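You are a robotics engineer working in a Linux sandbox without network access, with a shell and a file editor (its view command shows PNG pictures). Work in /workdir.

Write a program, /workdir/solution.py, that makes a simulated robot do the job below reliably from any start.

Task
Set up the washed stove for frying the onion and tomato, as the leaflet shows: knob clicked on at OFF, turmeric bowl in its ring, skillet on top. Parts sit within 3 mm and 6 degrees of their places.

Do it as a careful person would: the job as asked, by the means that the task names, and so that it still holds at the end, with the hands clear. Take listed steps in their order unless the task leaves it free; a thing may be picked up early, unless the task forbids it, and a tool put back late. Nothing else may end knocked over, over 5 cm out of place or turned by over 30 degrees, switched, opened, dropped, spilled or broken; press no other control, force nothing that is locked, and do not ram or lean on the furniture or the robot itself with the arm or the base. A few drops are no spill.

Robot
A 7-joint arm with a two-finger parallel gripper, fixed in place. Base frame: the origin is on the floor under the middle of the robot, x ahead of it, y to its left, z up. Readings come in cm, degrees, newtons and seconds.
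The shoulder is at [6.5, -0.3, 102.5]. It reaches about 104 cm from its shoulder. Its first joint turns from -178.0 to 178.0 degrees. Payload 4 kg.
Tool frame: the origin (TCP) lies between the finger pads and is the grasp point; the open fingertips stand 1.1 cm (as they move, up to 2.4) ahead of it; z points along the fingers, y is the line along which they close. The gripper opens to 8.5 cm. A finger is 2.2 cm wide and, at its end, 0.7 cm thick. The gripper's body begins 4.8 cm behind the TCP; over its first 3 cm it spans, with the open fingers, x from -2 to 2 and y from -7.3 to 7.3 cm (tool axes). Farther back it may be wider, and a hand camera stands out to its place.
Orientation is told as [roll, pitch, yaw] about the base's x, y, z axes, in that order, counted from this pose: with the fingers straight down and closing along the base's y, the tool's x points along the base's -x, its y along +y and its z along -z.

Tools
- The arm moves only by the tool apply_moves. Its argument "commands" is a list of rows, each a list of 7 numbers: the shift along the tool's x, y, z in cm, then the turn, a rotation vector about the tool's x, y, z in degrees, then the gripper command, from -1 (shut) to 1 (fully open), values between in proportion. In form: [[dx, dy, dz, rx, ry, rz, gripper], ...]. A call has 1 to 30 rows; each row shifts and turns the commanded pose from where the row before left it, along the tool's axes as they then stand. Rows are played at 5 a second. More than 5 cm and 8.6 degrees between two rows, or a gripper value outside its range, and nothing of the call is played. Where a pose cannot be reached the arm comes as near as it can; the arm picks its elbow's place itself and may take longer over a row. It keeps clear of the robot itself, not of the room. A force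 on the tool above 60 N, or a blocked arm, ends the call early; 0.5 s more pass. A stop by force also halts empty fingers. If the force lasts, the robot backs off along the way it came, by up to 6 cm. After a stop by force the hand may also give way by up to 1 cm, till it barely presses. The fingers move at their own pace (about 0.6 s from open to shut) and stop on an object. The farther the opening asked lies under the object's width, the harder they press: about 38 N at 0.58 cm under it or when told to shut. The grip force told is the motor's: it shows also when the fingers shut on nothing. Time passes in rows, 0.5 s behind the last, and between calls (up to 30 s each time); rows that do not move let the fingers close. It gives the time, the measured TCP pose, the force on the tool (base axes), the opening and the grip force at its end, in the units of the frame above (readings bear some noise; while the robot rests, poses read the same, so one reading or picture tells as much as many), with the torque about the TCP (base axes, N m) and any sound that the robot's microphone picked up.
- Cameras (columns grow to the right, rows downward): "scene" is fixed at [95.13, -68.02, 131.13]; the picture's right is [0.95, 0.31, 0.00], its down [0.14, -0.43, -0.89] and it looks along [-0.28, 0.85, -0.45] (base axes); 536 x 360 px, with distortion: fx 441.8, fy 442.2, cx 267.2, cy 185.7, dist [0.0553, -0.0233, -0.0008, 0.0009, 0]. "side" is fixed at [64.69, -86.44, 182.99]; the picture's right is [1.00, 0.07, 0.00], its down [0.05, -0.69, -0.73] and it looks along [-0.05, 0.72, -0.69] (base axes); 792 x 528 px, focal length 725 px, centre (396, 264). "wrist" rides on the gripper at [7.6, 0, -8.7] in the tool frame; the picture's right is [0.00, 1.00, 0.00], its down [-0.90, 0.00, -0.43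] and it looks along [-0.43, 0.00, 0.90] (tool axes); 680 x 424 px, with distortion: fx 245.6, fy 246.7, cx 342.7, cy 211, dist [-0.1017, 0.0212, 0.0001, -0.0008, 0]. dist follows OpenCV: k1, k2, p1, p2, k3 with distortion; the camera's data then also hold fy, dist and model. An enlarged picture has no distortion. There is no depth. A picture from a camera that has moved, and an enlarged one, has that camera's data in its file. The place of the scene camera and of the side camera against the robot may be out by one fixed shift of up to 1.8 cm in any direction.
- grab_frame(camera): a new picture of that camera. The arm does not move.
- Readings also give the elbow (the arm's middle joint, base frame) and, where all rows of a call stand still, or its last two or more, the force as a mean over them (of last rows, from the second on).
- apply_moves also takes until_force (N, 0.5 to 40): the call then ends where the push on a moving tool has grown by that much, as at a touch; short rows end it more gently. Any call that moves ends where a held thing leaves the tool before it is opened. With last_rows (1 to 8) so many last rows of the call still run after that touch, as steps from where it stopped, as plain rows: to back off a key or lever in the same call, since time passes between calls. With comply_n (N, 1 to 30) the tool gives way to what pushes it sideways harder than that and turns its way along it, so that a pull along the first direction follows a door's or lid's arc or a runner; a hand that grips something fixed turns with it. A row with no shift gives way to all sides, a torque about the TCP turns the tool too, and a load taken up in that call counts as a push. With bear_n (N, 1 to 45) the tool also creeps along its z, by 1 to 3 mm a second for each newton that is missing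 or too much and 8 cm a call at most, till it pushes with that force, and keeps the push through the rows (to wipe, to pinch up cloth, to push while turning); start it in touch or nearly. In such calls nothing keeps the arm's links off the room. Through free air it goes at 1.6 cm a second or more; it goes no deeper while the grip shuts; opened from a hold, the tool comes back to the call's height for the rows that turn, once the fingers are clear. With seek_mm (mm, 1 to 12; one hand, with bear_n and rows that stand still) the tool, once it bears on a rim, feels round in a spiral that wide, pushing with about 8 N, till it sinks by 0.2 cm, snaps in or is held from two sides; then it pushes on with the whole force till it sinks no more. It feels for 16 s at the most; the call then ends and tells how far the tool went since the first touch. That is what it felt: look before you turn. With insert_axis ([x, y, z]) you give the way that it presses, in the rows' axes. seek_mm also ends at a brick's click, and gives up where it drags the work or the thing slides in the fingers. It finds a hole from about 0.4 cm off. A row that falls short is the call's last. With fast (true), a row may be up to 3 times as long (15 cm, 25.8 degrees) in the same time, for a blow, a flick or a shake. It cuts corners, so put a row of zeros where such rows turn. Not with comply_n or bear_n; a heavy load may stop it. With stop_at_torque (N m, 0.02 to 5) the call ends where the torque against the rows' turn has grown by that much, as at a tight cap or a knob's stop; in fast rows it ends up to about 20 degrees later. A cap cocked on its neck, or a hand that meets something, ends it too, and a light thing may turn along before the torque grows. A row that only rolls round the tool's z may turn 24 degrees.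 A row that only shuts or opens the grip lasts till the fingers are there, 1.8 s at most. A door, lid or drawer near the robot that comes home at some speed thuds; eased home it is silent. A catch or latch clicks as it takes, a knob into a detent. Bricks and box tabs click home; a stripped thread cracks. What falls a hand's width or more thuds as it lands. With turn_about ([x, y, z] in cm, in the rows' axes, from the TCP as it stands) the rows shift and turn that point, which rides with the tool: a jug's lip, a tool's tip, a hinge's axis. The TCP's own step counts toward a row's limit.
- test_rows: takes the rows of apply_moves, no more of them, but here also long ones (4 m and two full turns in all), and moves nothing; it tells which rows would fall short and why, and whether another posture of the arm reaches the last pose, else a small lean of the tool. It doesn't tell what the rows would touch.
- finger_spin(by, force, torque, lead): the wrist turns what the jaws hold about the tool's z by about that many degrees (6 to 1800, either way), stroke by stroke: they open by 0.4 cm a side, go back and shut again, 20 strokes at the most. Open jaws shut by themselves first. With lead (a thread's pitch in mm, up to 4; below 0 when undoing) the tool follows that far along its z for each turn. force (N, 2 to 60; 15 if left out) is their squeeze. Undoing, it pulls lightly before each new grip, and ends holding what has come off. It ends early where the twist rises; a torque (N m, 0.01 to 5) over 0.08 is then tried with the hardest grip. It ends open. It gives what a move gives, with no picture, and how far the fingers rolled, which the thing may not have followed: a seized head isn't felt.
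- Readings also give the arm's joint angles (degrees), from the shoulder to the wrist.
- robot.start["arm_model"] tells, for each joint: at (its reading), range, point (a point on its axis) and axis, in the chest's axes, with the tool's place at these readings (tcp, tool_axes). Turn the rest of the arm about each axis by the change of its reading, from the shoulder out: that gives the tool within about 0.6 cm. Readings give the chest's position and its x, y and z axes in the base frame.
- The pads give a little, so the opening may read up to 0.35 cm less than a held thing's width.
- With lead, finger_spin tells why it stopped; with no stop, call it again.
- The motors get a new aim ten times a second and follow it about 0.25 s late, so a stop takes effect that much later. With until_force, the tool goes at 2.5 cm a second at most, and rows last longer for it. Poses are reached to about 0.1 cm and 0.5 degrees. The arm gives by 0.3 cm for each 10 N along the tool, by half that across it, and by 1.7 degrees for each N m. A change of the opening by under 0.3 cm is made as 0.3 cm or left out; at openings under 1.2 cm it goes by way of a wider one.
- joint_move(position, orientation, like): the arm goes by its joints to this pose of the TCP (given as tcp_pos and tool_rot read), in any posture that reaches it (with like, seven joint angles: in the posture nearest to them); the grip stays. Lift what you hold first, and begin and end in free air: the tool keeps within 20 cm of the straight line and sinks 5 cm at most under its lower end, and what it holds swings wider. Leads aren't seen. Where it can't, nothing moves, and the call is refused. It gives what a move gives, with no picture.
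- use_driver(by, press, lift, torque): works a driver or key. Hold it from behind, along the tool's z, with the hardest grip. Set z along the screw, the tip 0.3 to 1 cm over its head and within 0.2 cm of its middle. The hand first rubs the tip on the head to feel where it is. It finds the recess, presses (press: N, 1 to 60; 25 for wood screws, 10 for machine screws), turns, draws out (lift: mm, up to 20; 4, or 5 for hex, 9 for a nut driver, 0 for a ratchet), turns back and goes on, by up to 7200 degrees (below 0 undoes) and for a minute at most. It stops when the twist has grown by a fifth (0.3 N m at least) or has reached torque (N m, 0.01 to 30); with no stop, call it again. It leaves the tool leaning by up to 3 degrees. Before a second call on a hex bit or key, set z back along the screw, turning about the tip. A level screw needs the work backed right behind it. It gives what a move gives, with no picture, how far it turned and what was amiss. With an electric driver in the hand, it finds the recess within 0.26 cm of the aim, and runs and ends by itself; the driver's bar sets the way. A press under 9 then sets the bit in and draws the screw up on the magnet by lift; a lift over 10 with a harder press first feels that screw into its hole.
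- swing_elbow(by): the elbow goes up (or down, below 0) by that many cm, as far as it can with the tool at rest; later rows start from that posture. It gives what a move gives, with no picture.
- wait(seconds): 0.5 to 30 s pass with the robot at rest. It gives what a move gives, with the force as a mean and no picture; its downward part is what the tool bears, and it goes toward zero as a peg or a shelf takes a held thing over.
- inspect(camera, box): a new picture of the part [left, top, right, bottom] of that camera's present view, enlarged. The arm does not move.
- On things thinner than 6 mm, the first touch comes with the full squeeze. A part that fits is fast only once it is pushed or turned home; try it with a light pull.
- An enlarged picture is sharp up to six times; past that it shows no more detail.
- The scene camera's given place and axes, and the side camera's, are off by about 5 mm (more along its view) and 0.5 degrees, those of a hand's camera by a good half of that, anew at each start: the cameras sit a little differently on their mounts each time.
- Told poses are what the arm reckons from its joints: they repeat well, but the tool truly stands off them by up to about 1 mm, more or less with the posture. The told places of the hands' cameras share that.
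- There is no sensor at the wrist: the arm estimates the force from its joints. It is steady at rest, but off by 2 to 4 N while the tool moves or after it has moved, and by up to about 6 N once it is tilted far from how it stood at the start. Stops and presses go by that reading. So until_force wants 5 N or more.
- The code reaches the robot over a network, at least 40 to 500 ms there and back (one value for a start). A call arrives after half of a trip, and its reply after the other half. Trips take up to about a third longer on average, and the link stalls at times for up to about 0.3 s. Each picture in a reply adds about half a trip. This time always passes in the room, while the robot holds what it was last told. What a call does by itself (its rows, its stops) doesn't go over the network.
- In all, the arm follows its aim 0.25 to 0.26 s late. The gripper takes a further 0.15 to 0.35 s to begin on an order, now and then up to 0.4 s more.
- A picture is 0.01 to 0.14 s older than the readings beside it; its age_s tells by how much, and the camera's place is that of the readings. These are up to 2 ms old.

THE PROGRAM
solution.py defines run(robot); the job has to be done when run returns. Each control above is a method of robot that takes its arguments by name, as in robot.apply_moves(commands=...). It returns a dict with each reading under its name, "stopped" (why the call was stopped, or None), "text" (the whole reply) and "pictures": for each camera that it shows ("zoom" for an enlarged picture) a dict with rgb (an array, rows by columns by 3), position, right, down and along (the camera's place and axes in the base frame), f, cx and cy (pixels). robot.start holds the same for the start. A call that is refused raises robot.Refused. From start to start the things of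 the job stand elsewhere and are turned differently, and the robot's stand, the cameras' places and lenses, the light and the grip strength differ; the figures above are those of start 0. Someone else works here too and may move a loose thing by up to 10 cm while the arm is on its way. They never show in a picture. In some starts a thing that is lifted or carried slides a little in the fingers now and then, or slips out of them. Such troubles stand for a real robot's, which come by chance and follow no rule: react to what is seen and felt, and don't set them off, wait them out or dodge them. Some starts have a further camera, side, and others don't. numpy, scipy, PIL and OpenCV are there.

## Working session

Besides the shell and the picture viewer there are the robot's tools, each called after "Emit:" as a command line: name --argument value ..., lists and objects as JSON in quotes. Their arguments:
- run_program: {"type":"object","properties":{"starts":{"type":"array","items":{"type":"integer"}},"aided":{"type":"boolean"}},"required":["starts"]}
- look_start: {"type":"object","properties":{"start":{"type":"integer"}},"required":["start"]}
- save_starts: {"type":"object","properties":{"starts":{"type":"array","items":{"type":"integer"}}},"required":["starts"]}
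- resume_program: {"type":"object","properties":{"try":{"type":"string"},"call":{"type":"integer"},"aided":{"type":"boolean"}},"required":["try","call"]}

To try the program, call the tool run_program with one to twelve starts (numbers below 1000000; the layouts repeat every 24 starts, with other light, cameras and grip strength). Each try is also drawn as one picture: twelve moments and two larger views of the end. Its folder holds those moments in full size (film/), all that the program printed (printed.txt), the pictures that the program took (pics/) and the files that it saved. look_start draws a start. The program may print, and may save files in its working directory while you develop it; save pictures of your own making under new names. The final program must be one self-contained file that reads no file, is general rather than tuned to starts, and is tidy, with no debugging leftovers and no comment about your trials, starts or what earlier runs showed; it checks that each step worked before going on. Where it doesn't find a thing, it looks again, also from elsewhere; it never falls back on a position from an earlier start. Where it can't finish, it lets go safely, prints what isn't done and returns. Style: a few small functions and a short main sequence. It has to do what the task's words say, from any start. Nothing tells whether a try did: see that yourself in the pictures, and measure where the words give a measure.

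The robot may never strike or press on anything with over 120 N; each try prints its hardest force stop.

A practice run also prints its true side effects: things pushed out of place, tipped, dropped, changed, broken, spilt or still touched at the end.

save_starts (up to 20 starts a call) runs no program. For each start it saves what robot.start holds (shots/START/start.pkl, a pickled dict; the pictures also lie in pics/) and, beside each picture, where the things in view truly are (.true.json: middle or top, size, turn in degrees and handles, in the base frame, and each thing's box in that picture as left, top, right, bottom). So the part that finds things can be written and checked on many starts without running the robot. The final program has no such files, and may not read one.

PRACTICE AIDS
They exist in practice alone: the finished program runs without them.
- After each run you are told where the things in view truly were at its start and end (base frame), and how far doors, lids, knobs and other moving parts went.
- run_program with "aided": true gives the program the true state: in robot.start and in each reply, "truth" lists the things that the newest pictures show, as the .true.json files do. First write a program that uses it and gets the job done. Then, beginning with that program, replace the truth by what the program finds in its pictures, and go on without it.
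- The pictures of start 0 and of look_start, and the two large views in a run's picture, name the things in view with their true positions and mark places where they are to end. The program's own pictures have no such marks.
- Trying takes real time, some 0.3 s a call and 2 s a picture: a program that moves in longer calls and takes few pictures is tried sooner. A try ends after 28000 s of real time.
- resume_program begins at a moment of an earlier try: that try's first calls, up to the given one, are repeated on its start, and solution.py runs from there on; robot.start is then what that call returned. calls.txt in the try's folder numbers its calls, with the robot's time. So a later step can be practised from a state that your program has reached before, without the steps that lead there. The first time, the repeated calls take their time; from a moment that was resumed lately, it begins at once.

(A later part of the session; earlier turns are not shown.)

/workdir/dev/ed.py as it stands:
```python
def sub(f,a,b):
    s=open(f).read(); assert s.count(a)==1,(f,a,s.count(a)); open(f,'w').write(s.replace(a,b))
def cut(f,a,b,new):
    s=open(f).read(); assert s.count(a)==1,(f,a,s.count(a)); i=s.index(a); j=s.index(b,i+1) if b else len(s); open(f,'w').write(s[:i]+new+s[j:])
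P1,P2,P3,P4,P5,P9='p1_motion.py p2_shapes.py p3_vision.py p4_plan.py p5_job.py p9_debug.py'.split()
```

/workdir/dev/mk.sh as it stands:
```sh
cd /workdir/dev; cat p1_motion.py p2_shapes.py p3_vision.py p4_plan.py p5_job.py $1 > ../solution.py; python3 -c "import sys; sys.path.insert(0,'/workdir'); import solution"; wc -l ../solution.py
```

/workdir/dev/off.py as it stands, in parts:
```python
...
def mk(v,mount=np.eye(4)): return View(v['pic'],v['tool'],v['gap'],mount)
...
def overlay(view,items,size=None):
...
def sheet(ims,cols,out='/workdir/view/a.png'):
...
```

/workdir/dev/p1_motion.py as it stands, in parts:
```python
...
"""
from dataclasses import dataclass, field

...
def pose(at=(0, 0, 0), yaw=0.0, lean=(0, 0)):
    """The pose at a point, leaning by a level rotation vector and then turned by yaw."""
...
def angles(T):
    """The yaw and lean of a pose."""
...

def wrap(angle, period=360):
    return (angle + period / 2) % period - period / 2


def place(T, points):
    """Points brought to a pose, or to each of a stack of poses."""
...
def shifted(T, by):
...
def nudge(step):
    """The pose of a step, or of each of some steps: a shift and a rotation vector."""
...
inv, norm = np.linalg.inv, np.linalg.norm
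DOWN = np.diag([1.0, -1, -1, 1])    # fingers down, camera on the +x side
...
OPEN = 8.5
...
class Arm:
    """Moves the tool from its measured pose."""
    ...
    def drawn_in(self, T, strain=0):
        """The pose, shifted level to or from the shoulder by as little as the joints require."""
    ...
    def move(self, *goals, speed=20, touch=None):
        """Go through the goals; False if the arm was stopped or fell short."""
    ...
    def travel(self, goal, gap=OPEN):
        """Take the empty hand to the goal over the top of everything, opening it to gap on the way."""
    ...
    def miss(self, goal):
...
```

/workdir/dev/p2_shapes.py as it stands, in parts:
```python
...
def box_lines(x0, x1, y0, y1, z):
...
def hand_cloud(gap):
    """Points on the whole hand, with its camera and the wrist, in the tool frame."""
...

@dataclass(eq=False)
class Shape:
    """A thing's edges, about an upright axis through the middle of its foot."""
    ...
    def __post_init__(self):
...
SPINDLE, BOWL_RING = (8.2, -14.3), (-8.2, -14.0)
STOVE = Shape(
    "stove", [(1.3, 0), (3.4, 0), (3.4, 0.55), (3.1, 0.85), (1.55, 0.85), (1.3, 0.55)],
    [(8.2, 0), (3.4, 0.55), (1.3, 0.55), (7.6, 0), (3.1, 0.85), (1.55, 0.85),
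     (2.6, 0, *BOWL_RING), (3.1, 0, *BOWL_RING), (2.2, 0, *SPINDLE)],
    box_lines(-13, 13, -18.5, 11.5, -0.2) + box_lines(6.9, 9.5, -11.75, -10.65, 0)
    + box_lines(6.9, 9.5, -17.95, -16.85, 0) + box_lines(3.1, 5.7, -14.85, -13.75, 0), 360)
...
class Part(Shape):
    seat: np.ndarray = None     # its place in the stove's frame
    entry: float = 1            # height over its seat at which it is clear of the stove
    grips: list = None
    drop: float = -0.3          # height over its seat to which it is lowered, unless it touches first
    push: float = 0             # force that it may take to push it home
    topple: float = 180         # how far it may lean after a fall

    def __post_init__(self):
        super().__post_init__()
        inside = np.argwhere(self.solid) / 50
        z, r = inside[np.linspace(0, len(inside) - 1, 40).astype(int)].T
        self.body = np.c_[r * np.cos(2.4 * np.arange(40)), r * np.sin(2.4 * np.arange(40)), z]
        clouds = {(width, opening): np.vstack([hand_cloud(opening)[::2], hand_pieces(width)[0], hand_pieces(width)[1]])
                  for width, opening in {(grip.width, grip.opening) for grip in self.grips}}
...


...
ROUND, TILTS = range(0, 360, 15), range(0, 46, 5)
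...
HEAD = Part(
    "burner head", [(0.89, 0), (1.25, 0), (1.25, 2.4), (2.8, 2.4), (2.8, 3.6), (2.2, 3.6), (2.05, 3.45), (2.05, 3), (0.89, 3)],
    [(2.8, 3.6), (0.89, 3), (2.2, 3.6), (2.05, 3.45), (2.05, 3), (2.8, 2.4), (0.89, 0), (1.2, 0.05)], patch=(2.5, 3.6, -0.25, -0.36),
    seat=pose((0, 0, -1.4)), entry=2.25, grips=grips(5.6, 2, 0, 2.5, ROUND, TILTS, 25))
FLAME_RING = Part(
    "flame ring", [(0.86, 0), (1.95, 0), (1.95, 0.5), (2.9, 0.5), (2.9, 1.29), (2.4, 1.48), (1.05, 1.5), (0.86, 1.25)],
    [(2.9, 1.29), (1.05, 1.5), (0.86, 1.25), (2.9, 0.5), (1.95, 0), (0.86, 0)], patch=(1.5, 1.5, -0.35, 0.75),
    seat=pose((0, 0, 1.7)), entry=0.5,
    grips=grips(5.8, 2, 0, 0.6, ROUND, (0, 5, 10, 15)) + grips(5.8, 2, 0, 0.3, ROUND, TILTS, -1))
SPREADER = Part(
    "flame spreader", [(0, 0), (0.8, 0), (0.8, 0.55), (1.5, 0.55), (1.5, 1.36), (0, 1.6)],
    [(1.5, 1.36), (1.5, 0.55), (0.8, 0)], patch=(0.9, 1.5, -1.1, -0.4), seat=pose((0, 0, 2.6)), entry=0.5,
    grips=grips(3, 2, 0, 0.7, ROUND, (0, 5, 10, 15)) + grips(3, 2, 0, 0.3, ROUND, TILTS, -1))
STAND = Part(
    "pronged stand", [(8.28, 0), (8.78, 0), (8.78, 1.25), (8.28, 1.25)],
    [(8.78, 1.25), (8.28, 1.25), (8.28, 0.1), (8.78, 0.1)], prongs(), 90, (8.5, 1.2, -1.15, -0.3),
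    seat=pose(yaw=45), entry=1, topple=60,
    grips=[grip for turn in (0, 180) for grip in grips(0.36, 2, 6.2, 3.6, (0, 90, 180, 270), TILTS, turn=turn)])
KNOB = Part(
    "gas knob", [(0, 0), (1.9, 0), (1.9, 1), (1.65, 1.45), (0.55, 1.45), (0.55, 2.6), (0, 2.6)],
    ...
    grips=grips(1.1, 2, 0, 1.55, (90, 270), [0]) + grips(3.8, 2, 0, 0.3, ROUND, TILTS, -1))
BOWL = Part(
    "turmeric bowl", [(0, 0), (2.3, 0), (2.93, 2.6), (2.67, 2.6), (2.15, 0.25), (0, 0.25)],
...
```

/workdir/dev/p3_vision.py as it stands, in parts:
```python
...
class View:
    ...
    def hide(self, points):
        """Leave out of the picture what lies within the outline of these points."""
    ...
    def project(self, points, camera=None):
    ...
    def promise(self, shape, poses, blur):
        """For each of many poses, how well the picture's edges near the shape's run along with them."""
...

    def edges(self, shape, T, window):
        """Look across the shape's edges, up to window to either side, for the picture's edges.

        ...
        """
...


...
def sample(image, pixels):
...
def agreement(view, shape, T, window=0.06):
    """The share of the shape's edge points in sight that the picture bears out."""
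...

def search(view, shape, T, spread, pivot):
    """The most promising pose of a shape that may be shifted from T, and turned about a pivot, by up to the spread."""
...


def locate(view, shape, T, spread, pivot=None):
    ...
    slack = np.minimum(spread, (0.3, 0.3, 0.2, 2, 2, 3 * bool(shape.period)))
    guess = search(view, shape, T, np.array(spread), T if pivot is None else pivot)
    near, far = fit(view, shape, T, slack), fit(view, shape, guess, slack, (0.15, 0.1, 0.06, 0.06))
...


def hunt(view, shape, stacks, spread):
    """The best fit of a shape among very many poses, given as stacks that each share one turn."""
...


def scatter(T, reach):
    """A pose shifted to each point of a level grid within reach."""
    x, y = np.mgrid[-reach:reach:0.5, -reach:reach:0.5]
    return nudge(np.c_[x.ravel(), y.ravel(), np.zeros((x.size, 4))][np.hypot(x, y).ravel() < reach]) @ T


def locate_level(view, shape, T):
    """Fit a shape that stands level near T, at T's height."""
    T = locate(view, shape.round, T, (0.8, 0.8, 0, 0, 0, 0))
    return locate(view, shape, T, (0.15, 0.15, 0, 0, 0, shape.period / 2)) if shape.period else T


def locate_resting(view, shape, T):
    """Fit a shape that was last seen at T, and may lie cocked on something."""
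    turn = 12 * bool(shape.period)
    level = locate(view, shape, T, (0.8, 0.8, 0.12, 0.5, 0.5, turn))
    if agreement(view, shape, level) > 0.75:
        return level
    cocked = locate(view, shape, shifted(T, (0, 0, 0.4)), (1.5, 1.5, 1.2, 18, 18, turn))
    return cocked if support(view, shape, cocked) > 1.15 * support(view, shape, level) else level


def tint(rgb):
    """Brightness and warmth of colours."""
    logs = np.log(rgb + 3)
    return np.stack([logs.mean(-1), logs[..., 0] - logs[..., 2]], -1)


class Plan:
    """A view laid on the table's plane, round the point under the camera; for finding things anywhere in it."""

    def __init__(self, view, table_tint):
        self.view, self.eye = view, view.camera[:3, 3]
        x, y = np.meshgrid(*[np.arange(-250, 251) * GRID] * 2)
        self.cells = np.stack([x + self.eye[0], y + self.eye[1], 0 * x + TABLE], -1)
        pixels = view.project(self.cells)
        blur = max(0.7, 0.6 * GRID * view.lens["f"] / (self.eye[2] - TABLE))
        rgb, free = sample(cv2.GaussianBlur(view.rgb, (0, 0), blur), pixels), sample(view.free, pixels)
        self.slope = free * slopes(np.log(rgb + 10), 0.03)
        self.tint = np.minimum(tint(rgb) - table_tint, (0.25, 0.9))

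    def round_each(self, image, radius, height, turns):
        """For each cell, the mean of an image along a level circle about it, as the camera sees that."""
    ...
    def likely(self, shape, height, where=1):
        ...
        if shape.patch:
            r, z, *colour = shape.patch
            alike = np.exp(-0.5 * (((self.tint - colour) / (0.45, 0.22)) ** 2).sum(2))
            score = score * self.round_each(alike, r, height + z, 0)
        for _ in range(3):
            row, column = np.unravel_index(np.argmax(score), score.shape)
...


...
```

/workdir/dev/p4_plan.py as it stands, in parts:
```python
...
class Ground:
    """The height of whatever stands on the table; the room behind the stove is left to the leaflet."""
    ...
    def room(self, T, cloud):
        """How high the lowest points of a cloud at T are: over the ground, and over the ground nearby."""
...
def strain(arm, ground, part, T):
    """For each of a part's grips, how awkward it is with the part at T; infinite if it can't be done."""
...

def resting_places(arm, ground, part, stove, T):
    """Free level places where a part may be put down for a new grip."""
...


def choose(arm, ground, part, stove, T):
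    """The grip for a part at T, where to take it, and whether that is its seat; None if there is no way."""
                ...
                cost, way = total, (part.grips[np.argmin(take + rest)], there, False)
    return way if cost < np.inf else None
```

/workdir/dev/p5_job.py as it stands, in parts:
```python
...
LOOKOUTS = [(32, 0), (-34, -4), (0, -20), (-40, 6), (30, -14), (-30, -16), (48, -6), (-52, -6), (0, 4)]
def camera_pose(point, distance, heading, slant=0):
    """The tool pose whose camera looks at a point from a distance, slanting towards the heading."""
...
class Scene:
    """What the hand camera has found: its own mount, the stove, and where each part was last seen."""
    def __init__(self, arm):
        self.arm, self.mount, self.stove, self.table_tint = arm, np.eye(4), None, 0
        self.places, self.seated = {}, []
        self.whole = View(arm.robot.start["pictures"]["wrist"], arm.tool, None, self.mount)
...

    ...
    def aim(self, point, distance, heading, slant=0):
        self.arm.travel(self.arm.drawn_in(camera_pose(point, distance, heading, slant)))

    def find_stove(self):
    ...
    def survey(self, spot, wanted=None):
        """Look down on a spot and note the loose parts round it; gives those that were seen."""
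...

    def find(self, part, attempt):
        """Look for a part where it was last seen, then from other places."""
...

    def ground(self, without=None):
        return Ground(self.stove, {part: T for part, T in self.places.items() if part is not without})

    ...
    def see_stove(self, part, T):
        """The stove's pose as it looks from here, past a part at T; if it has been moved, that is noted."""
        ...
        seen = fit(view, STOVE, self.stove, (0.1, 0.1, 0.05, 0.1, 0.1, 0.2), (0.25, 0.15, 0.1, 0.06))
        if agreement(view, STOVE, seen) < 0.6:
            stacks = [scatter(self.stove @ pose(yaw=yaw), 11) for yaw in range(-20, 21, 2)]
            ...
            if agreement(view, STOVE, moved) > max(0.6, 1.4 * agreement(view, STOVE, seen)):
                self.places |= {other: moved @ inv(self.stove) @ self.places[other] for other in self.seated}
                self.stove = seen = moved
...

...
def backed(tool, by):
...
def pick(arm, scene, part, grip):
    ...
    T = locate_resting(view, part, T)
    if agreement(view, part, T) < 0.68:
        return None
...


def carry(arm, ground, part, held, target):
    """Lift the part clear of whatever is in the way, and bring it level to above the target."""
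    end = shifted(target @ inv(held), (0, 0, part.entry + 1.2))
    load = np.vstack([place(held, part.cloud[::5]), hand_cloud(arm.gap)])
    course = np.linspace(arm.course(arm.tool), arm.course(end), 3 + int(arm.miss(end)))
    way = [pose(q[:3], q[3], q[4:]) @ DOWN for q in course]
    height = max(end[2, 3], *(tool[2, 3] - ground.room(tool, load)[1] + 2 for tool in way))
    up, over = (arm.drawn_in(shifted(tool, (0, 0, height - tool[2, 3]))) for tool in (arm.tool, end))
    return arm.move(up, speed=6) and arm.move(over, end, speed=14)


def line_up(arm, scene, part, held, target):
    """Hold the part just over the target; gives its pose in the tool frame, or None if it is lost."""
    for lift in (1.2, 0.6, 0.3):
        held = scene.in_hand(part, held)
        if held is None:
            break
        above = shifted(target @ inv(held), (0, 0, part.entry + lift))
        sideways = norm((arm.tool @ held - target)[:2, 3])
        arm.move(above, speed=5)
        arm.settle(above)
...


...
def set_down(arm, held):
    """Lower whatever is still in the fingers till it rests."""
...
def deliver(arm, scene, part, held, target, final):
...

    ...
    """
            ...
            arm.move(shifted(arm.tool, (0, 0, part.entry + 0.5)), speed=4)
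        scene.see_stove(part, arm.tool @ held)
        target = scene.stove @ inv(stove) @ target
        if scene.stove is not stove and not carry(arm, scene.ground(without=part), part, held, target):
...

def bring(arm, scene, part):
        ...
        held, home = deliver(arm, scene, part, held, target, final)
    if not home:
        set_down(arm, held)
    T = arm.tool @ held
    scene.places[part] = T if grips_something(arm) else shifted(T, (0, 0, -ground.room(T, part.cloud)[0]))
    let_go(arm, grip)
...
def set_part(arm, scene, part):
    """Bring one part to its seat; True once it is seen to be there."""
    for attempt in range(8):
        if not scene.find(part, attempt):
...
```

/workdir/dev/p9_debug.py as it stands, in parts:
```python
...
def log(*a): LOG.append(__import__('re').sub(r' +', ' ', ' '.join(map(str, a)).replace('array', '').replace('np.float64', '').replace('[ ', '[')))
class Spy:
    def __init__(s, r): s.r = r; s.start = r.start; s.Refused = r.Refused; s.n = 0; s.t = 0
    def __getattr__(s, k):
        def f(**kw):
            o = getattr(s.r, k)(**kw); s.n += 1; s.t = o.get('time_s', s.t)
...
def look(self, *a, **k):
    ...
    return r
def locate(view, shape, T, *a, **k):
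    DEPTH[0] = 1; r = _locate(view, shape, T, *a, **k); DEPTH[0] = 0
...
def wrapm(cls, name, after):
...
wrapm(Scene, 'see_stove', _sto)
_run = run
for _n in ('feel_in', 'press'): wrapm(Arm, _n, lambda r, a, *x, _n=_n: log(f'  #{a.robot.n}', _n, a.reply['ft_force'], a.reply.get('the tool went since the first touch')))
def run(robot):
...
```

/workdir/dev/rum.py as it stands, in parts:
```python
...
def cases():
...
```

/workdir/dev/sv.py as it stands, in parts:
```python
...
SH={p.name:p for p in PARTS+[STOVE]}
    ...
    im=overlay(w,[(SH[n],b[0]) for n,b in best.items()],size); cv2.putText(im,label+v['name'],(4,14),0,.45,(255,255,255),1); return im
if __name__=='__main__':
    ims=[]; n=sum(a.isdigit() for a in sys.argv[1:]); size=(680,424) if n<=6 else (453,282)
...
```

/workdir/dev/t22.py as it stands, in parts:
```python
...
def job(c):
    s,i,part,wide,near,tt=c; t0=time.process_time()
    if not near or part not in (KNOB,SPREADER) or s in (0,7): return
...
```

View /workdir/view/a.png

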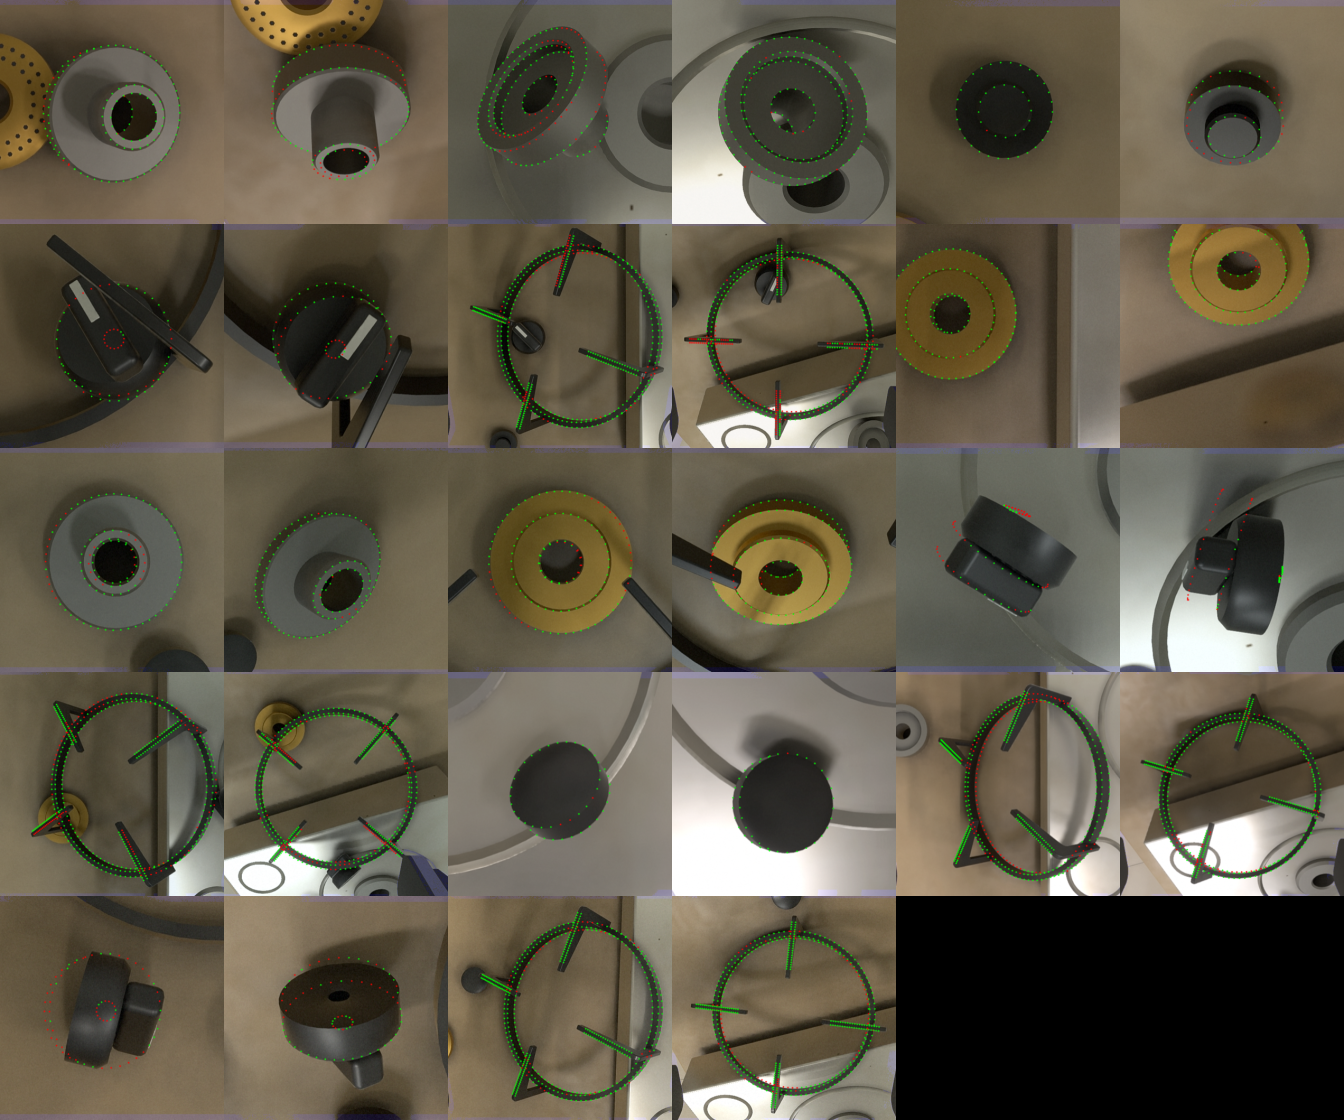

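```bash
cd /workdir/dev && sed -i 's/s,i,part,wide,near,tt=c; t0/s,i,part,wide,near,tt=c; part=SH[part.name]; t0/' t22.py t21.py && python3 t22.py n 1; python3 t22.py w 1
```

```text
4:41 eader true 180 d=0.2 178 e73 q0.93 c0.56 s0.82 | 2 e46 q0.88 c0.59 s0.79 | 29 e18 q0.63 c0.57 s0.67 | 36 e15 q0.61 c0.56 s0.66 8s
4:49  knob true 22 d=0.1 22 e94 q0.68 c0.55 s0.73 | 166 e7 q0.53 c0.60 s0.70 | 37 e-34 q0.43 c0.56 s0.68 | 110 e-44 q0.40 c0.60 s0.68 11s
10:41 eader true 0 d=0.3 1 e47 q0.89 c0.83 s1.05 | 170 e36 q0.70 c0.80 s0.94 | 166 e12 q0.57 c0.81 s1.00 | 43 e4 q0.52 c0.82 s0.91 8s
10:51  knob true 88 d=0.2 87 e98 q0.72 c0.60 s0.74 | 172 e-44 q0.33 c0.64 s0.72 | 152 e-47 q0.34 c0.58 s0.72 | 43 e-82 q0.33 c0.56 s0.71 11s
12:46 eader true 38 d=0.1 40 e49 q0.85 c0.92 s1.08 | 140 e24 q0.63 c0.91 s1.02 | 9 e12 q0.59 c0.90 s0.98 | 31 e0 q0.50 c0.88 s0.96 8s
12:54  knob true 0 d=0.1 2 e82 q0.66 c0.66 s0.85 | 135 e-20 q0.44 c0.66 s0.79 | 42 e-56 q0.39 c0.64 s0.74 | 154 e-64 q0.29 c0.52 s0.74 11s
14:34 eader true 0 d=0.2 1 e37 q0.81 c0.81 s0.99 | 31 e23 q0.66 c0.83 s0.95 | 155 e22 q0.62 c0.79 s0.98 | 42 e20 q0.65 c0.77 s0.92 8s
14:42  knob true 90 d=0.2 91 e88 q0.71 c0.44 s0.58 | 174 e-14 q0.45 c0.41 s0.56 | 92 e-20 q0.45 c0.43 s0.54 | 30 e-40 q0.42 c0.36 s0.54 11s
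4:41 eader true 180 d=0.2 178 e73 q0.93 c0.56 s0.82 | 2 e49 q0.91 c0.58 s0.79 | 27 e31 q0.70 c0.56 s0.67 | 36 e15 q0.60 c0.56 s0.66 8s
4:49  knob true 22 d=0.1 22 e99 q0.69 c0.55 s0.74 | 166 e7 q0.53 c0.60 s0.70 | 168 e-36 q0.38 c0.55 s0.67 | 39 e-37 q0.43 c0.58 s0.68 11s
10:41 eader true 0 d=0.3 1 e47 q0.89 c0.83 s1.05 | 169 e42 q0.71 c0.80 s0.93 | 43 e16 q0.61 c0.81 s0.92 | 157 e6 q0.53 c0.83 s1.00 8s
10:51  knob true 88 d=0.2 87 e112 q0.73 c0.59 s0.74 | 172 e-44 q0.33 c0.64 s0.72 | 44 e-76 q0.35 c0.55 s0.71 | 128 e-78 q0.28 c0.62 s0.72 11s
12:46 eader true 38 d=0.1 39 e54 q0.87 c0.92 s1.08 | 140 e20 q0.60 c0.91 s1.01 | 14 e7 q0.55 c0.89 s0.97 | 20 e0 q0.50 c0.87 s0.99 8s
12:54  knob true 0 d=0.1 2 e82 q0.66 c0.66 s0.85 | 140 e-34 q0.40 c0.69 s0.79 | 141 e-66 q0.32 c0.70 s0.75 | 43 e-74 q0.35 c0.67 s0.74 11s
14:34 eader true 0 d=0.2 2 e39 q0.82 c0.81 s0.98 | 42 e24 q0.67 c0.77 s0.94 | 30 e22 q0.65 c0.83 s0.95 | 157 e22 q0.62 c0.80 s0.98 8s
14:42  knob true 90 d=0.2 90 e110 q0.77 c0.49 s0.59 | 91 e-1 q0.50 c0.40 s0.56 | 173 e-12 q0.46 c0.40 s0.56 | 35 e-30 q0.44 c0.46 s0.59 11s
```

```bash
cd /workdir/dev && grep -h "see_stove" ../runs/020_*/log.txt | sed "s/.*\['\([0-9.]*\)'.*/\1/" | sort | awk '{a[int($1*20)/20]++} END{for(k in a) print k, a[k]}' | sort | tr '\n' ';'; cat > e22.py <<'E'
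from ed import *
sub(P1,'from dataclasses import dataclass, field','from dataclasses import dataclass, field, replace')
sub(P1,'''def wrap(''','''def leaning(T):
    return np.degrees(np.arccos(np.clip(T[2, 2], -1, 1)))


def wrap(''')
sub(P2,'''@dataclass(eq=False)
class Part(Shape):''','''def turning_grips(width, low, top, low_overturned):
    """Grips across a small part for turning it up again: from its upper side, and from its underside."""
    tilts, over = (-35, -30, -25, 50, 55, 60, 65), pose((0, 0, top), lean=(0, 180))
    return grips(width, 2, 0, low, ROUND, tilts, -1) + [
        replace(grip, tool=over @ grip.tool) for grip in grips(width, 2, 0, low_overturned, [0], (0, *tilts), -1)]


@dataclass(eq=False)
class Part(Shape):''')
sub(P2,'''    topple: float = 180         # how far it may lean after a fall
''','''    topple: float = 180         # how far it may lean after a fall
    detail: Shape = None        # more of its edges, where they are needed to tell which way up it lies
''')
sub(P2,'''        super().__post_init__()
''','''        super().__post_init__()
        self.detail, self.middle = self.detail or self, np.array([0, 0, self.height / 2])
''')
sub(P2,'''grips=grips(5.6, 2, 0, 2.5, ROUND, TILTS, 25))''','''
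    grips=grips(5.6, 2, 0, 2.5, ROUND, TILTS, 25) + turning_grips(5.6, 2.3, 3.6, 0.3))''')
sub(P2,'''entry=2.25, \n''','''entry=2.25,\n''')
sub(P2,'''grips(5.8, 2, 0, 0.3, ROUND, TILTS, -1))''','''grips(5.8, 2, 0, 0.3, ROUND, TILTS, -1)
    + turning_grips(5.8, 0.3, 1.5, 0.3))''')
sub(P2,'''grips(3, 2, 0, 0.3, ROUND, TILTS, -1))''','''grips(3, 2, 0, 0.3, ROUND, TILTS, -1)
    + turning_grips(3, 0.3, 1.6, 0.3))''')
cut(P2,'KNOB = Part(','BOWL = Part','''KNOB_SECTION = [(0, 0), (1.9, 0), (1.9, 1), (1.65, 1.45), (0.55, 1.45), (0.55, 2.6), (0, 2.6)]
STRIPE = box_lines(-0.16, 0.16, 0.05, 1.57, 2.6)
RIDGE = box_lines(-0.5, 0.5, -1.65, 1.65, 2.55) + [((x, y, 1.5), (x, y, 2.5)) for x in (-0.5, 0.5) for y in (-1.65, 1.65)]
KNOB = Part(
    "gas knob", KNOB_SECTION, [(1.9, 1), (1.9, 0)], STRIPE * 3, 360, (1.3, 1.45, -1.2, -0.4),
    seat=pose((*SPINDLE, 0.2)), entry=1.1, push=52,
    detail=Shape("gas knob", KNOB_SECTION, [(1.9, 1.1), (1.9, 0), (0.33, 0), (1.65, 1.45)], STRIPE * 2 + RIDGE, 360),
    grips=grips(1.1, 2, 0, 1.55, (90, 270), [0]) + grips(3.8, 2, 0, 0.3, ROUND, TILTS, -1)
    + turning_grips(3.8, 0.3, 2.6, 1.2))
''')

# vision
sub(P3,'''    def edges(self''','''    def hued(self, part, table_tint):
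        """How nearly each pixel has the part's colour."""
        return self.free * alike(tint(cv2.GaussianBlur(self.rgb, (0, 0), 1.5)) - table_tint, part)

    def edges(self''')
cut(P3,'def search(','def locate(','''def promise(views, shape, poses, blur):
    return np.mean([view.promise(shape, poses, blur) for view in views], axis=0)


def search(views, shape, T, spread, pivot):
    """The most promising pose of a shape that may be shifted from T, and turned about a pivot, by up to the spread."""
    steps, random = np.zeros((1, 6)), np.random.default_rng(0)
    for stage, blur in enumerate((0.2, 0.12, 0.08, 0.05, 0.03)):
        tries = steps[random.integers(len(steps), size=2500)] + random.uniform(-1, 1, (2500, 6)) * 0.45 ** stage
        steps = np.vstack([steps, tries])
        poses = pivot @ nudge(steps * spread) @ inv(pivot) @ T
        best = np.argsort(0.01 * (steps ** 2).sum(1) - promise(views, shape, poses, blur))[:20]
        steps = steps[best]
    return poses[best[0]]


''')
sub(P3,'search(view, shape, T, np.array(spread)','search([view], shape, T, spread')
cut(P3,'def hunt(','def locate_level','')
sub(P3,'''def tint(rgb):''','''def scatter(T, reach):
    """A pose shifted to each point of a level grid within reach."""
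    x, y = np.mgrid[-reach:reach:0.5, -reach:reach:0.5]
    return nudge(np.c_[x.ravel(), y.ravel(), np.zeros((x.size, 4))][np.hypot(x, y).ravel() < reach]) @ T


def ranked(stacks, score):
    """The best pose of each of some stacks of poses, the very best first."""
    best = [max(zip(score(poses), poses), key=lambda pair: pair[0]) for poses in stacks]
    return [T for _, T in sorted(best, key=lambda pair: -pair[0])]


def fallen(views, part, ground, table_tint, spot, reach, coarse=1):
    """Poses in which a part may have come to rest within reach of a spot, any way up; the likeliest first."""
    step, stacks = coarse * min(15, 40 / part.radius), []
    for lean in np.linspace(0, part.topple, 1 + round(part.topple / step)):
        for yaw in np.linspace(0, 360, 1 + int(360 * np.sin(np.radians(lean)) / step), endpoint=False):
            stacks.append(scatter(pose(spot, yaw, (0, lean)) @ pose(-part.middle), reach))
            stacks[-1][:, 2, 3] -= ground.room(stacks[-1], part.hull)[0]
    hues = [view.hued(part, table_tint) for view in views]
    return ranked(stacks, lambda poses: promise(views, part.detail.round, poses, 0.2 * coarse ** 0.5) + np.mean(
        [sample(hue, view.project(place(poses, part.body))).mean(1) for view, hue in zip(views, hues)], axis=0))


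def locate_fallen(views, part, guesses):
    """Refine the first few unlike guesses in several views; gives the best, and the share of its edges borne out."""
    def matches(T):
        return np.concatenate([view.edges(shape, T, 0.08)[3] for view in views])

    shape, unlike, fits = part.detail, [], []
    for T in guesses:
        if len(unlike) < 6 and all(leaning(inv(T) @ other) > 80 / part.radius for other in unlike):
            unlike.append(T)
    for T in unlike:
        T = search(views, shape.round, T, (0.7, 0.7, 0.7, 12, 12, 0), T @ pose(part.middle))
        if part.period:
            spins = np.linspace(0, part.period, 45)
            T = max((T @ pose(yaw=yaw) for yaw in spins), key=lambda T: matches(T).sum())
            T = search(views, shape, T, (0.2, 0.2, 0.2, 3, 3, spins[1]), T)
        fits.append(T)
    T = max(fits, key=lambda T: (matches(T) - 0.6).sum())
    return T, matches(T).sum() / max(len(matches(T)), 0.5 * len(shape.points))


def tint(rgb):''')
sub(P3,'''class Plan:''','''def alike(tints, shape):
    """How nearly some tints, taken against the table's, are the shape's."""
    apart = (np.minimum(tints, (0.25, 0.9)) - shape.patch[2:]) / (0.45, 0.22)
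    return np.exp(-0.5 * (apart ** 2).sum(-1))


class Plan:''')
sub(P3,'''np.minimum(tint(rgb) - table_tint, (0.25, 0.9))''','''tint(rgb) - table_tint''')
sub(P3,'''            r, z, *colour = shape.patch
            alike = np.exp(-0.5 * (((self.tint - colour) / (0.45, 0.22)) ** 2).sum(2))
            score = score * self.round_each(alike, r, height + z, 0)
''','''            score = score * self.round_each(alike(self.tint, shape), shape.patch[0], height + shape.patch[1], 0)
''')

# planning
cut(P4,'def resting_places','def choose','''def resting_places(arm, ground, part, stove, T, attitude=np.eye(4)):
    """Free level places where a part may be put down, in this attitude, for a new grip."""
    inward = (arm.shoulder - T[:3, 3]) * (1, 1, 0)
    near = place(inv(stove), T[:3, 3] + np.outer((0, 4, 8), inward / norm(inward)))
    spots = [(x, y, -8) for x, y, _ in near if y > -15] + [(-25, -10, -8), (-32, -2, -8)] + [(0, -13.5, 0)] * (part.radius < 3)
    foot = part.cloud[::7] * (1, 1, 0) if part.radius > 3 else part.hull
    poses = [stove @ pose(spot, yaw) @ attitude for spot in spots for yaw in range(0, int(part.period or 360), 15)]
    return [there for there in poses if ground.room(there, foot)[1] > -0.1]


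def lay_on_side(arm, ground, part, stove, T):
    """For a part that is upside down, the grip and the place that bring it half way round; None if there is no way."""
    spins = [pose(yaw=yaw) for yaw in ROUND]
    sides = resting_places(arm, ground, part, stove, T, pose((0, 0, part.radius), lean=(0, 90)) @ pose(-part.middle))
    if not sides:
        return None
    take = np.array([strain(arm, ground, part, T @ spin) for spin in spins])
    rest = np.array([strain(arm, ground, part, there) + 4 * (there[2, 3] > stove[2, 3]) for there in sides])
    onward = rest[:, part.tools[:, 2, 2] < 0].min(1)
    total = take[:, None] + rest + onward[:, None]
    spin, side, grip = np.unravel_index(np.argmin(total), total.shape)
    way = replace(part.grips[grip], tool=spins[spin] @ part.tools[grip]), sides[side] @ inv(spins[spin]), False
    return way if total.min() < np.inf else None


''')
sub(P4,'''    return way if cost < np.inf else None''','''    return way if cost < np.inf else lay_on_side(arm, ground, part, stove, T) if leaning(T) > 100 else None''')

# job
sub(P5,'''        self.places, self.seated = {}, []''','''        self.places, self.seated, self.upset = {}, [], None''')
sub(P5,'''        self.arm.travel(self.arm.drawn_in(camera_pose(point, distance, heading, slant)))
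''','''        """Turn the camera on a point, from a little higher if the hand would not be clear of things."""
        tool = self.arm.drawn_in(camera_pose(point, distance, heading, slant))
        lack = 2 - self.ground().room(tool, hand_cloud(OPEN))[1]
        self.arm.travel(self.arm.drawn_in(shifted(tool, (0, 0, max(lack, 0)))))
''')
cut(P5,'    def find(self','    def ground','''    def look_round(self, point, reach, distance, sides):
        """Pictures of what is within reach of a point, from above and from one or two sides."""
        views = []
        for turn, slant in ((0, 0), (70, -35), (-70, -35))[:1 + sides]:
            self.aim(point, distance, angles(self.stove)[0] + 90 + turn, slant)
            views.append(self.look(point, reach))
        return views

    def rummage(self, part, spot):
        """Look round a spot for a part that may lie any way up; True if it is found."""
        ground = Ground(self.stove, {other: self.places[other] for other in self.seated})
        spot = spot - (0, 0, ground.room(pose(spot), np.zeros((1, 3)))[0] - 2)
        wide = self.look_round(spot, 16, 32, 1)
        covers = [place(T, other.hull) for other, T in self.places.items() if other is not part and other.radius < 3]
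        for _ in range(2):
            for view in wide:
                for cover in covers:
                    view.hide(cover)
            middle = place(fallen(wide, part, ground, self.table_tint, spot, 16, coarse=3)[0], part.middle)
            near = self.look_round(middle, part.radius + 2, part.radius + 22, 2)
            T, share = locate_fallen(near, part, fallen(near, part, ground, self.table_tint, middle, 2 + part.radius / 5))
            if share > 0.6:
                self.places[part] = T
                return True
            covers = [middle + part.hull - part.middle]
        return False

    def find(self, part, attempt):
        """Look for a part where it was last seen, then from other places, and at last for it toppled over."""
        spots = np.roll([place(self.stove, (*spot, 0)) for spot in LOOKOUTS], -attempt, axis=0)
        if part is self.upset and self.rummage(part, place(self.places[part], part.middle)):
            return True
        if part in self.places:
            aside = 4 * min(attempt, 1) * np.array([np.cos(2 * attempt), np.sin(2 * attempt), 0])
            spots = [self.places[part][:3, 3] + aside, *spots]
        if any(part in self.survey(spot, part) for spot in spots):
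            return part is not self.upset or self.rummage(part, place(self.places[part], part.middle))
        self.upset = part
        return any(self.rummage(part, spot) for spot in spots)

''')
cut(P5,'''        if agreement(view, STOVE, seen) < 0.6:''','''                self.places |=''','''        if agreement(view, STOVE, seen) < 0.4:
            stacks = [scatter(self.stove @ pose(yaw=yaw), 11) for yaw in range(-20, 21, 2)]
            moved = ranked(stacks, lambda poses: view.promise(STOVE, poses, 0.3))[0]
            moved = locate(view, STOVE, moved, (0.5, 0.5, 0, 0, 0, 2))
            if agreement(view, STOVE, moved) > max(0.5, 1.5 * agreement(view, STOVE, seen)):
''')
sub(P5,'''    if agreement(view, part, T) < 0.68:''','''    if agreement(view, part, T) < (0.5 if part is scene.upset else 0.68):''')
cut(P5,'def carry(','def line_up','''def carry(arm, ground, part, held, target):
    """Bring the part to above the target, keeping it low and stepping up only before what is in the way."""
    def at(tool, height):
        return arm.drawn_in(shifted(tool, (0, 0, height - tool[2, 3])))

    end = shifted(target @ inv(held), (0, 0, part.entry + 1.2))
    load = np.vstack([place(held, np.vstack([part.cloud[::5], part.hull])), hand_cloud(arm.gap)])
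    course = np.linspace(arm.course(arm.tool), arm.course(end), 3 + int(arm.miss(end)))
    way = [pose(q[:3], q[3], q[4:]) @ DOWN for q in course]
    needed = [tool[2, 3] - ground.room(tool, load)[1] + 1.3 for tool in way]
    goals, height = [], arm.tool[2, 3]
    for i, tool in enumerate(way):
        if max(needed[i:i + 3]) > height + 0.3:
            goals += [at(tool, height)] * (i > 0)
            height = max(needed[i:i + 5])
            goals.append(at(tool, height))
    return arm.move(*goals, at(end, max(height, end[2, 3])), end, speed=9)


''')
sub(P5,'''        scene.see_stove(part, arm.tool @ held)
''','''        if final:
            scene.see_stove(part, arm.tool @ held)
''')
sub(P5,'''    if not home:
        set_down(arm, held)
''','''    if not home:
        scene.upset = part
        set_down(arm, held)
''')
sub(P5,'for attempt in range(8):','for attempt in range(12):')
sub(P9,'''_run = run
''','''def _lf(r, views, p, g):
    VIEWS[-1]['fits'].append((p.name, r[0], r[0], r[1])); t = TRUTH.get(p.name)
    log(f'  rummage v{len(VIEWS) - 1} q={r[1]:.2f} lean {leaning(r[0]):.0f}', t and (t['tilt'], place(r[0], p.middle) - t['centre']))
wrapm(None, 'locate_fallen', _lf)
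_jaws = Arm.jaws
def jaws(self, gap):
    _jaws(self, gap)
    if gap == 0: log(f'  #{self.robot.n} shut {self.gap:.2f}')
Arm.jaws = jaws
_run = run
''')
E
python3 e22.py && sh mk.sh p9_debug.py && cat > t23.py <<'E'
from sv import *
from rum import cases
from multiprocessing import Pool
def job(c):
    s,i,part,wide,near,tt=c; part=SH[part.name]; t0=time.process_time()
    W=[mk(v,v['mount']) for v in wide]; g=Ground(wide[0]['stove'],{}); tr=wide[1]['truth'][part.name]
    cam=W[0].camera; spot=cam[:3,3]+cam[:3,2]*(77-cam[2,3])/cam[2,2]
    for n,T in wide[0]['places'].items():
        if n!=part.name and SH[n].radius<3:
            for w in W: w.hide(place(T,SH[n].hull))
    T=fallen(W,part,g,tt,spot,16,3)[0]
    txt=f"{s}:{i} {part.name[-5:]} true {tr['tilt']} off-aim {norm((tr['centre']-spot)[:2]):.0f} d={norm((place(T,part.middle)-tr['centre'])[:2]):.1f} lean {leaning(T):.0f} {time.process_time()-t0:.0f}s"
    im=overlay(W[0],[(part,T)],(340,212)); cv2.putText(im,txt[:14],(4,14),0,.5,(0,255,255),1)
    return txt,norm((place(T,part.middle)-tr['centre'])[:2])>1.5,im
if __name__=='__main__':
    R=[r for r in Pool(2).map(job,list(cases())) if r]
    for r in R: print(r[0])
    sheet([r[2] for r in R if r[1]],4)
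E
python3 t23.py
```

```text
0.25 1;0.35 1;0.4 1;0.45 1;0.5 3;0.55 5;0.6 4;0.65 9;0.7 27;0.75 33;0.8 35;0.85 9;0.9 2;1256 ../solution.py
0:21  head true 164 off-aim 12 d=0.7 lean 180 3s
0:31  ring true 0 off-aim 0 d=0.7 lean 0 2s
0:41 eader true 0 off-aim 43 d=47.0 lean 0 2s
0:52  knob true 0 off-aim 18 d=20.8 lean 0 2s
0:61 stand true 0 off-aim 11 d=11.3 lean 45 7s
4:25  head true 54 off-aim 2 d=0.3 lean 45 3s
4:33  ring true 0 off-aim 2 d=0.2 lean 0 2s
4:41 eader true 180 off-aim 3 d=0.6 lean 0 2s
4:49  knob true 22 off-aim 5 d=0.6 lean 0 2s
4:57 stand true 31 off-aim 1 d=0.7 lean 30 7s
7:22  head true 180 off-aim 40 d=38.9 lean 90 2s
7:27  ring true 100 off-aim 19 d=4.7 lean 135 2s
7:36 eader true 0 off-aim 17 d=12.8 lean 0 2s
7:44  knob true 0 off-aim 52 d=49.1 lean 180 2s
7:52 stand true 0 off-aim 7 d=5.8 lean 30 7s
10:22  head true 180 off-aim 18 d=29.1 lean 90 2s
10:31  ring true 180 off-aim 1 d=0.2 lean 180 2s
10:41 eader true 0 off-aim 3 d=0.5 lean 0 2s
10:51  knob true 88 off-aim 3 d=0.5 lean 45 2s
10:60 stand true 31 off-aim 2 d=0.8 lean 30 7s
12:27  head true 0 off-aim 2 d=0.2 lean 0 2s
12:37  ring true 0 off-aim 3 d=0.2 lean 0 2s
12:46 eader true 38 off-aim 1 d=0.2 lean 0 2s
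12:54  knob true 0 off-aim 3 d=0.5 lean 0 2s
12:65 stand true 46 off-aim 2 d=1.5 lean 45 7s
14:21  head true 54 off-aim 409 d=405.9 lean 90 3s
14:26  ring true 0 off-aim 0 d=0.2 lean 0 2s
14:34 eader true 0 off-aim 5 d=0.5 lean 0 2s
14:42  knob true 90 off-aim 7 d=0.9 lean 135 2s
14:51 stand true 33 off-aim 1 d=0.6 lean 30 7s
```

View /workdir/view/a.png

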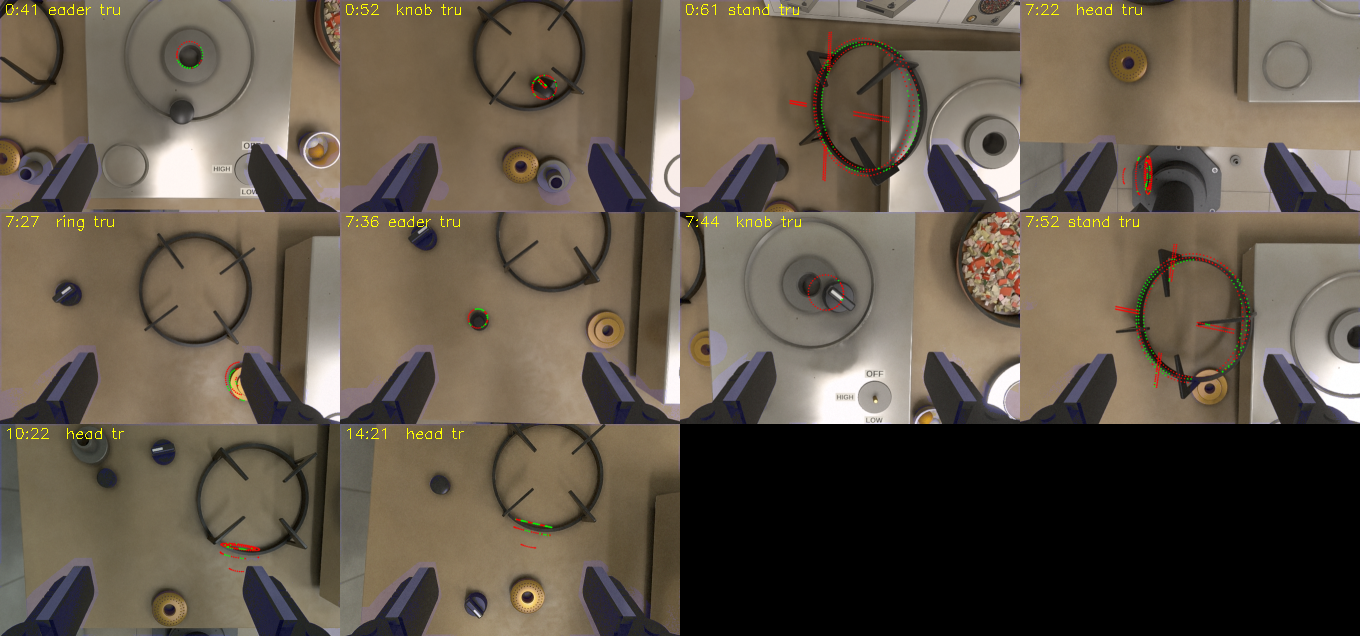

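```bash
cd /workdir/dev && cat > e23.py <<'E'
from ed import *
sub(P5,'''        covers = [place(T, other.hull) for other, T in self.places.items() if other is not part and other.radius < 3]
        for _ in range(2):
''','''        covers = [place(T, other.hull) for other, T in self.places.items()
                  if other.radius < 3 and other not in (part, *self.seated)]
        for _ in range(3):
''')
sub(P5,'''            return part is not self.upset or self.rummage(part, place(self.places[part], part.middle))
''','''            if part is self.upset:
                self.rummage(part, place(self.places[part], part.middle))
            return True
''')
E
python3 e23.py; cat > p8_flip.py <<'E'


# ======== test only: turn parts over first, so that they have to be righted
STAGE = {}; SC = []
_find = Scene.find
def find(self, *a): SC[:] = [self]; return _find(self, *a)
Scene.find = find
_choose = choose
def choose(arm, ground, part, stove, T):
    k = int(abs(stove[0, 3] * 1000))
    if part in (HEAD, FLAME_RING, SPREADER, KNOB) and (STAGE.get(part) or 0) < 3 and not (leaning(T) > 150):
        STAGE[part] = STAGE.get(part, 0) + 1
        att = pose((0, 0, part.radius), lean=(0, 90)) if leaning(T) < 30 else pose((0, 0, part.height / 2), lean=(0, 180))
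        spins = [pose(yaw=yaw) for yaw in ROUND]
        sides = resting_places(arm, ground, part, stove, T, att @ pose(-part.middle))
        take = np.array([strain(arm, ground, part, T @ spin) for spin in spins])
        rest = np.array([strain(arm, ground, part, there) + 4 * (there[2, 3] > stove[2, 3] - 1) for there in sides])
        total = take[:, None] + rest
        spin, side, grip = np.unravel_index(np.argmin(total), total.shape)
        log('TOPPLE', part.name, f'lean {leaning(T):.0f} cost {total.min():.1f}')
        if total.min() < np.inf:
            SC[0].upset = part
            return replace(part.grips[grip], tool=spins[spin] @ part.tools[grip]), sides[side] @ inv(spins[spin]), False
    STAGE[part] = 9
    return _choose(arm, ground, part, stove, T)
_carry = carry
def carry(arm, ground, part, held, target):
    if part is STAND and 'drop' not in STAGE:
        STAGE['drop'] = 1; S = SC[0].stove; rng = np.random.default_rng(int(abs(S[0, 3] * 1000)))
        there = pose(place(S, (rng.uniform(-19, -14), rng.uniform(-8, 3), 0)), angles(target)[0])
        _carry(arm, ground, part, held, there); arm.jaws(3); arm.rest(); arm.move(arm.drawn_in(backed(arm.tool, 4))); arm.jaws(0)
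        log('DROPPED'); return False
    return _carry(arm, ground, part, held, target)
PARTS = PARTS[:6]
E
sed -i 's/^def set_part.*/&/' p5_job.py; sh mk.sh "p9_debug.py p8_flip.py"
```

```text
1293 ../solution.py
```

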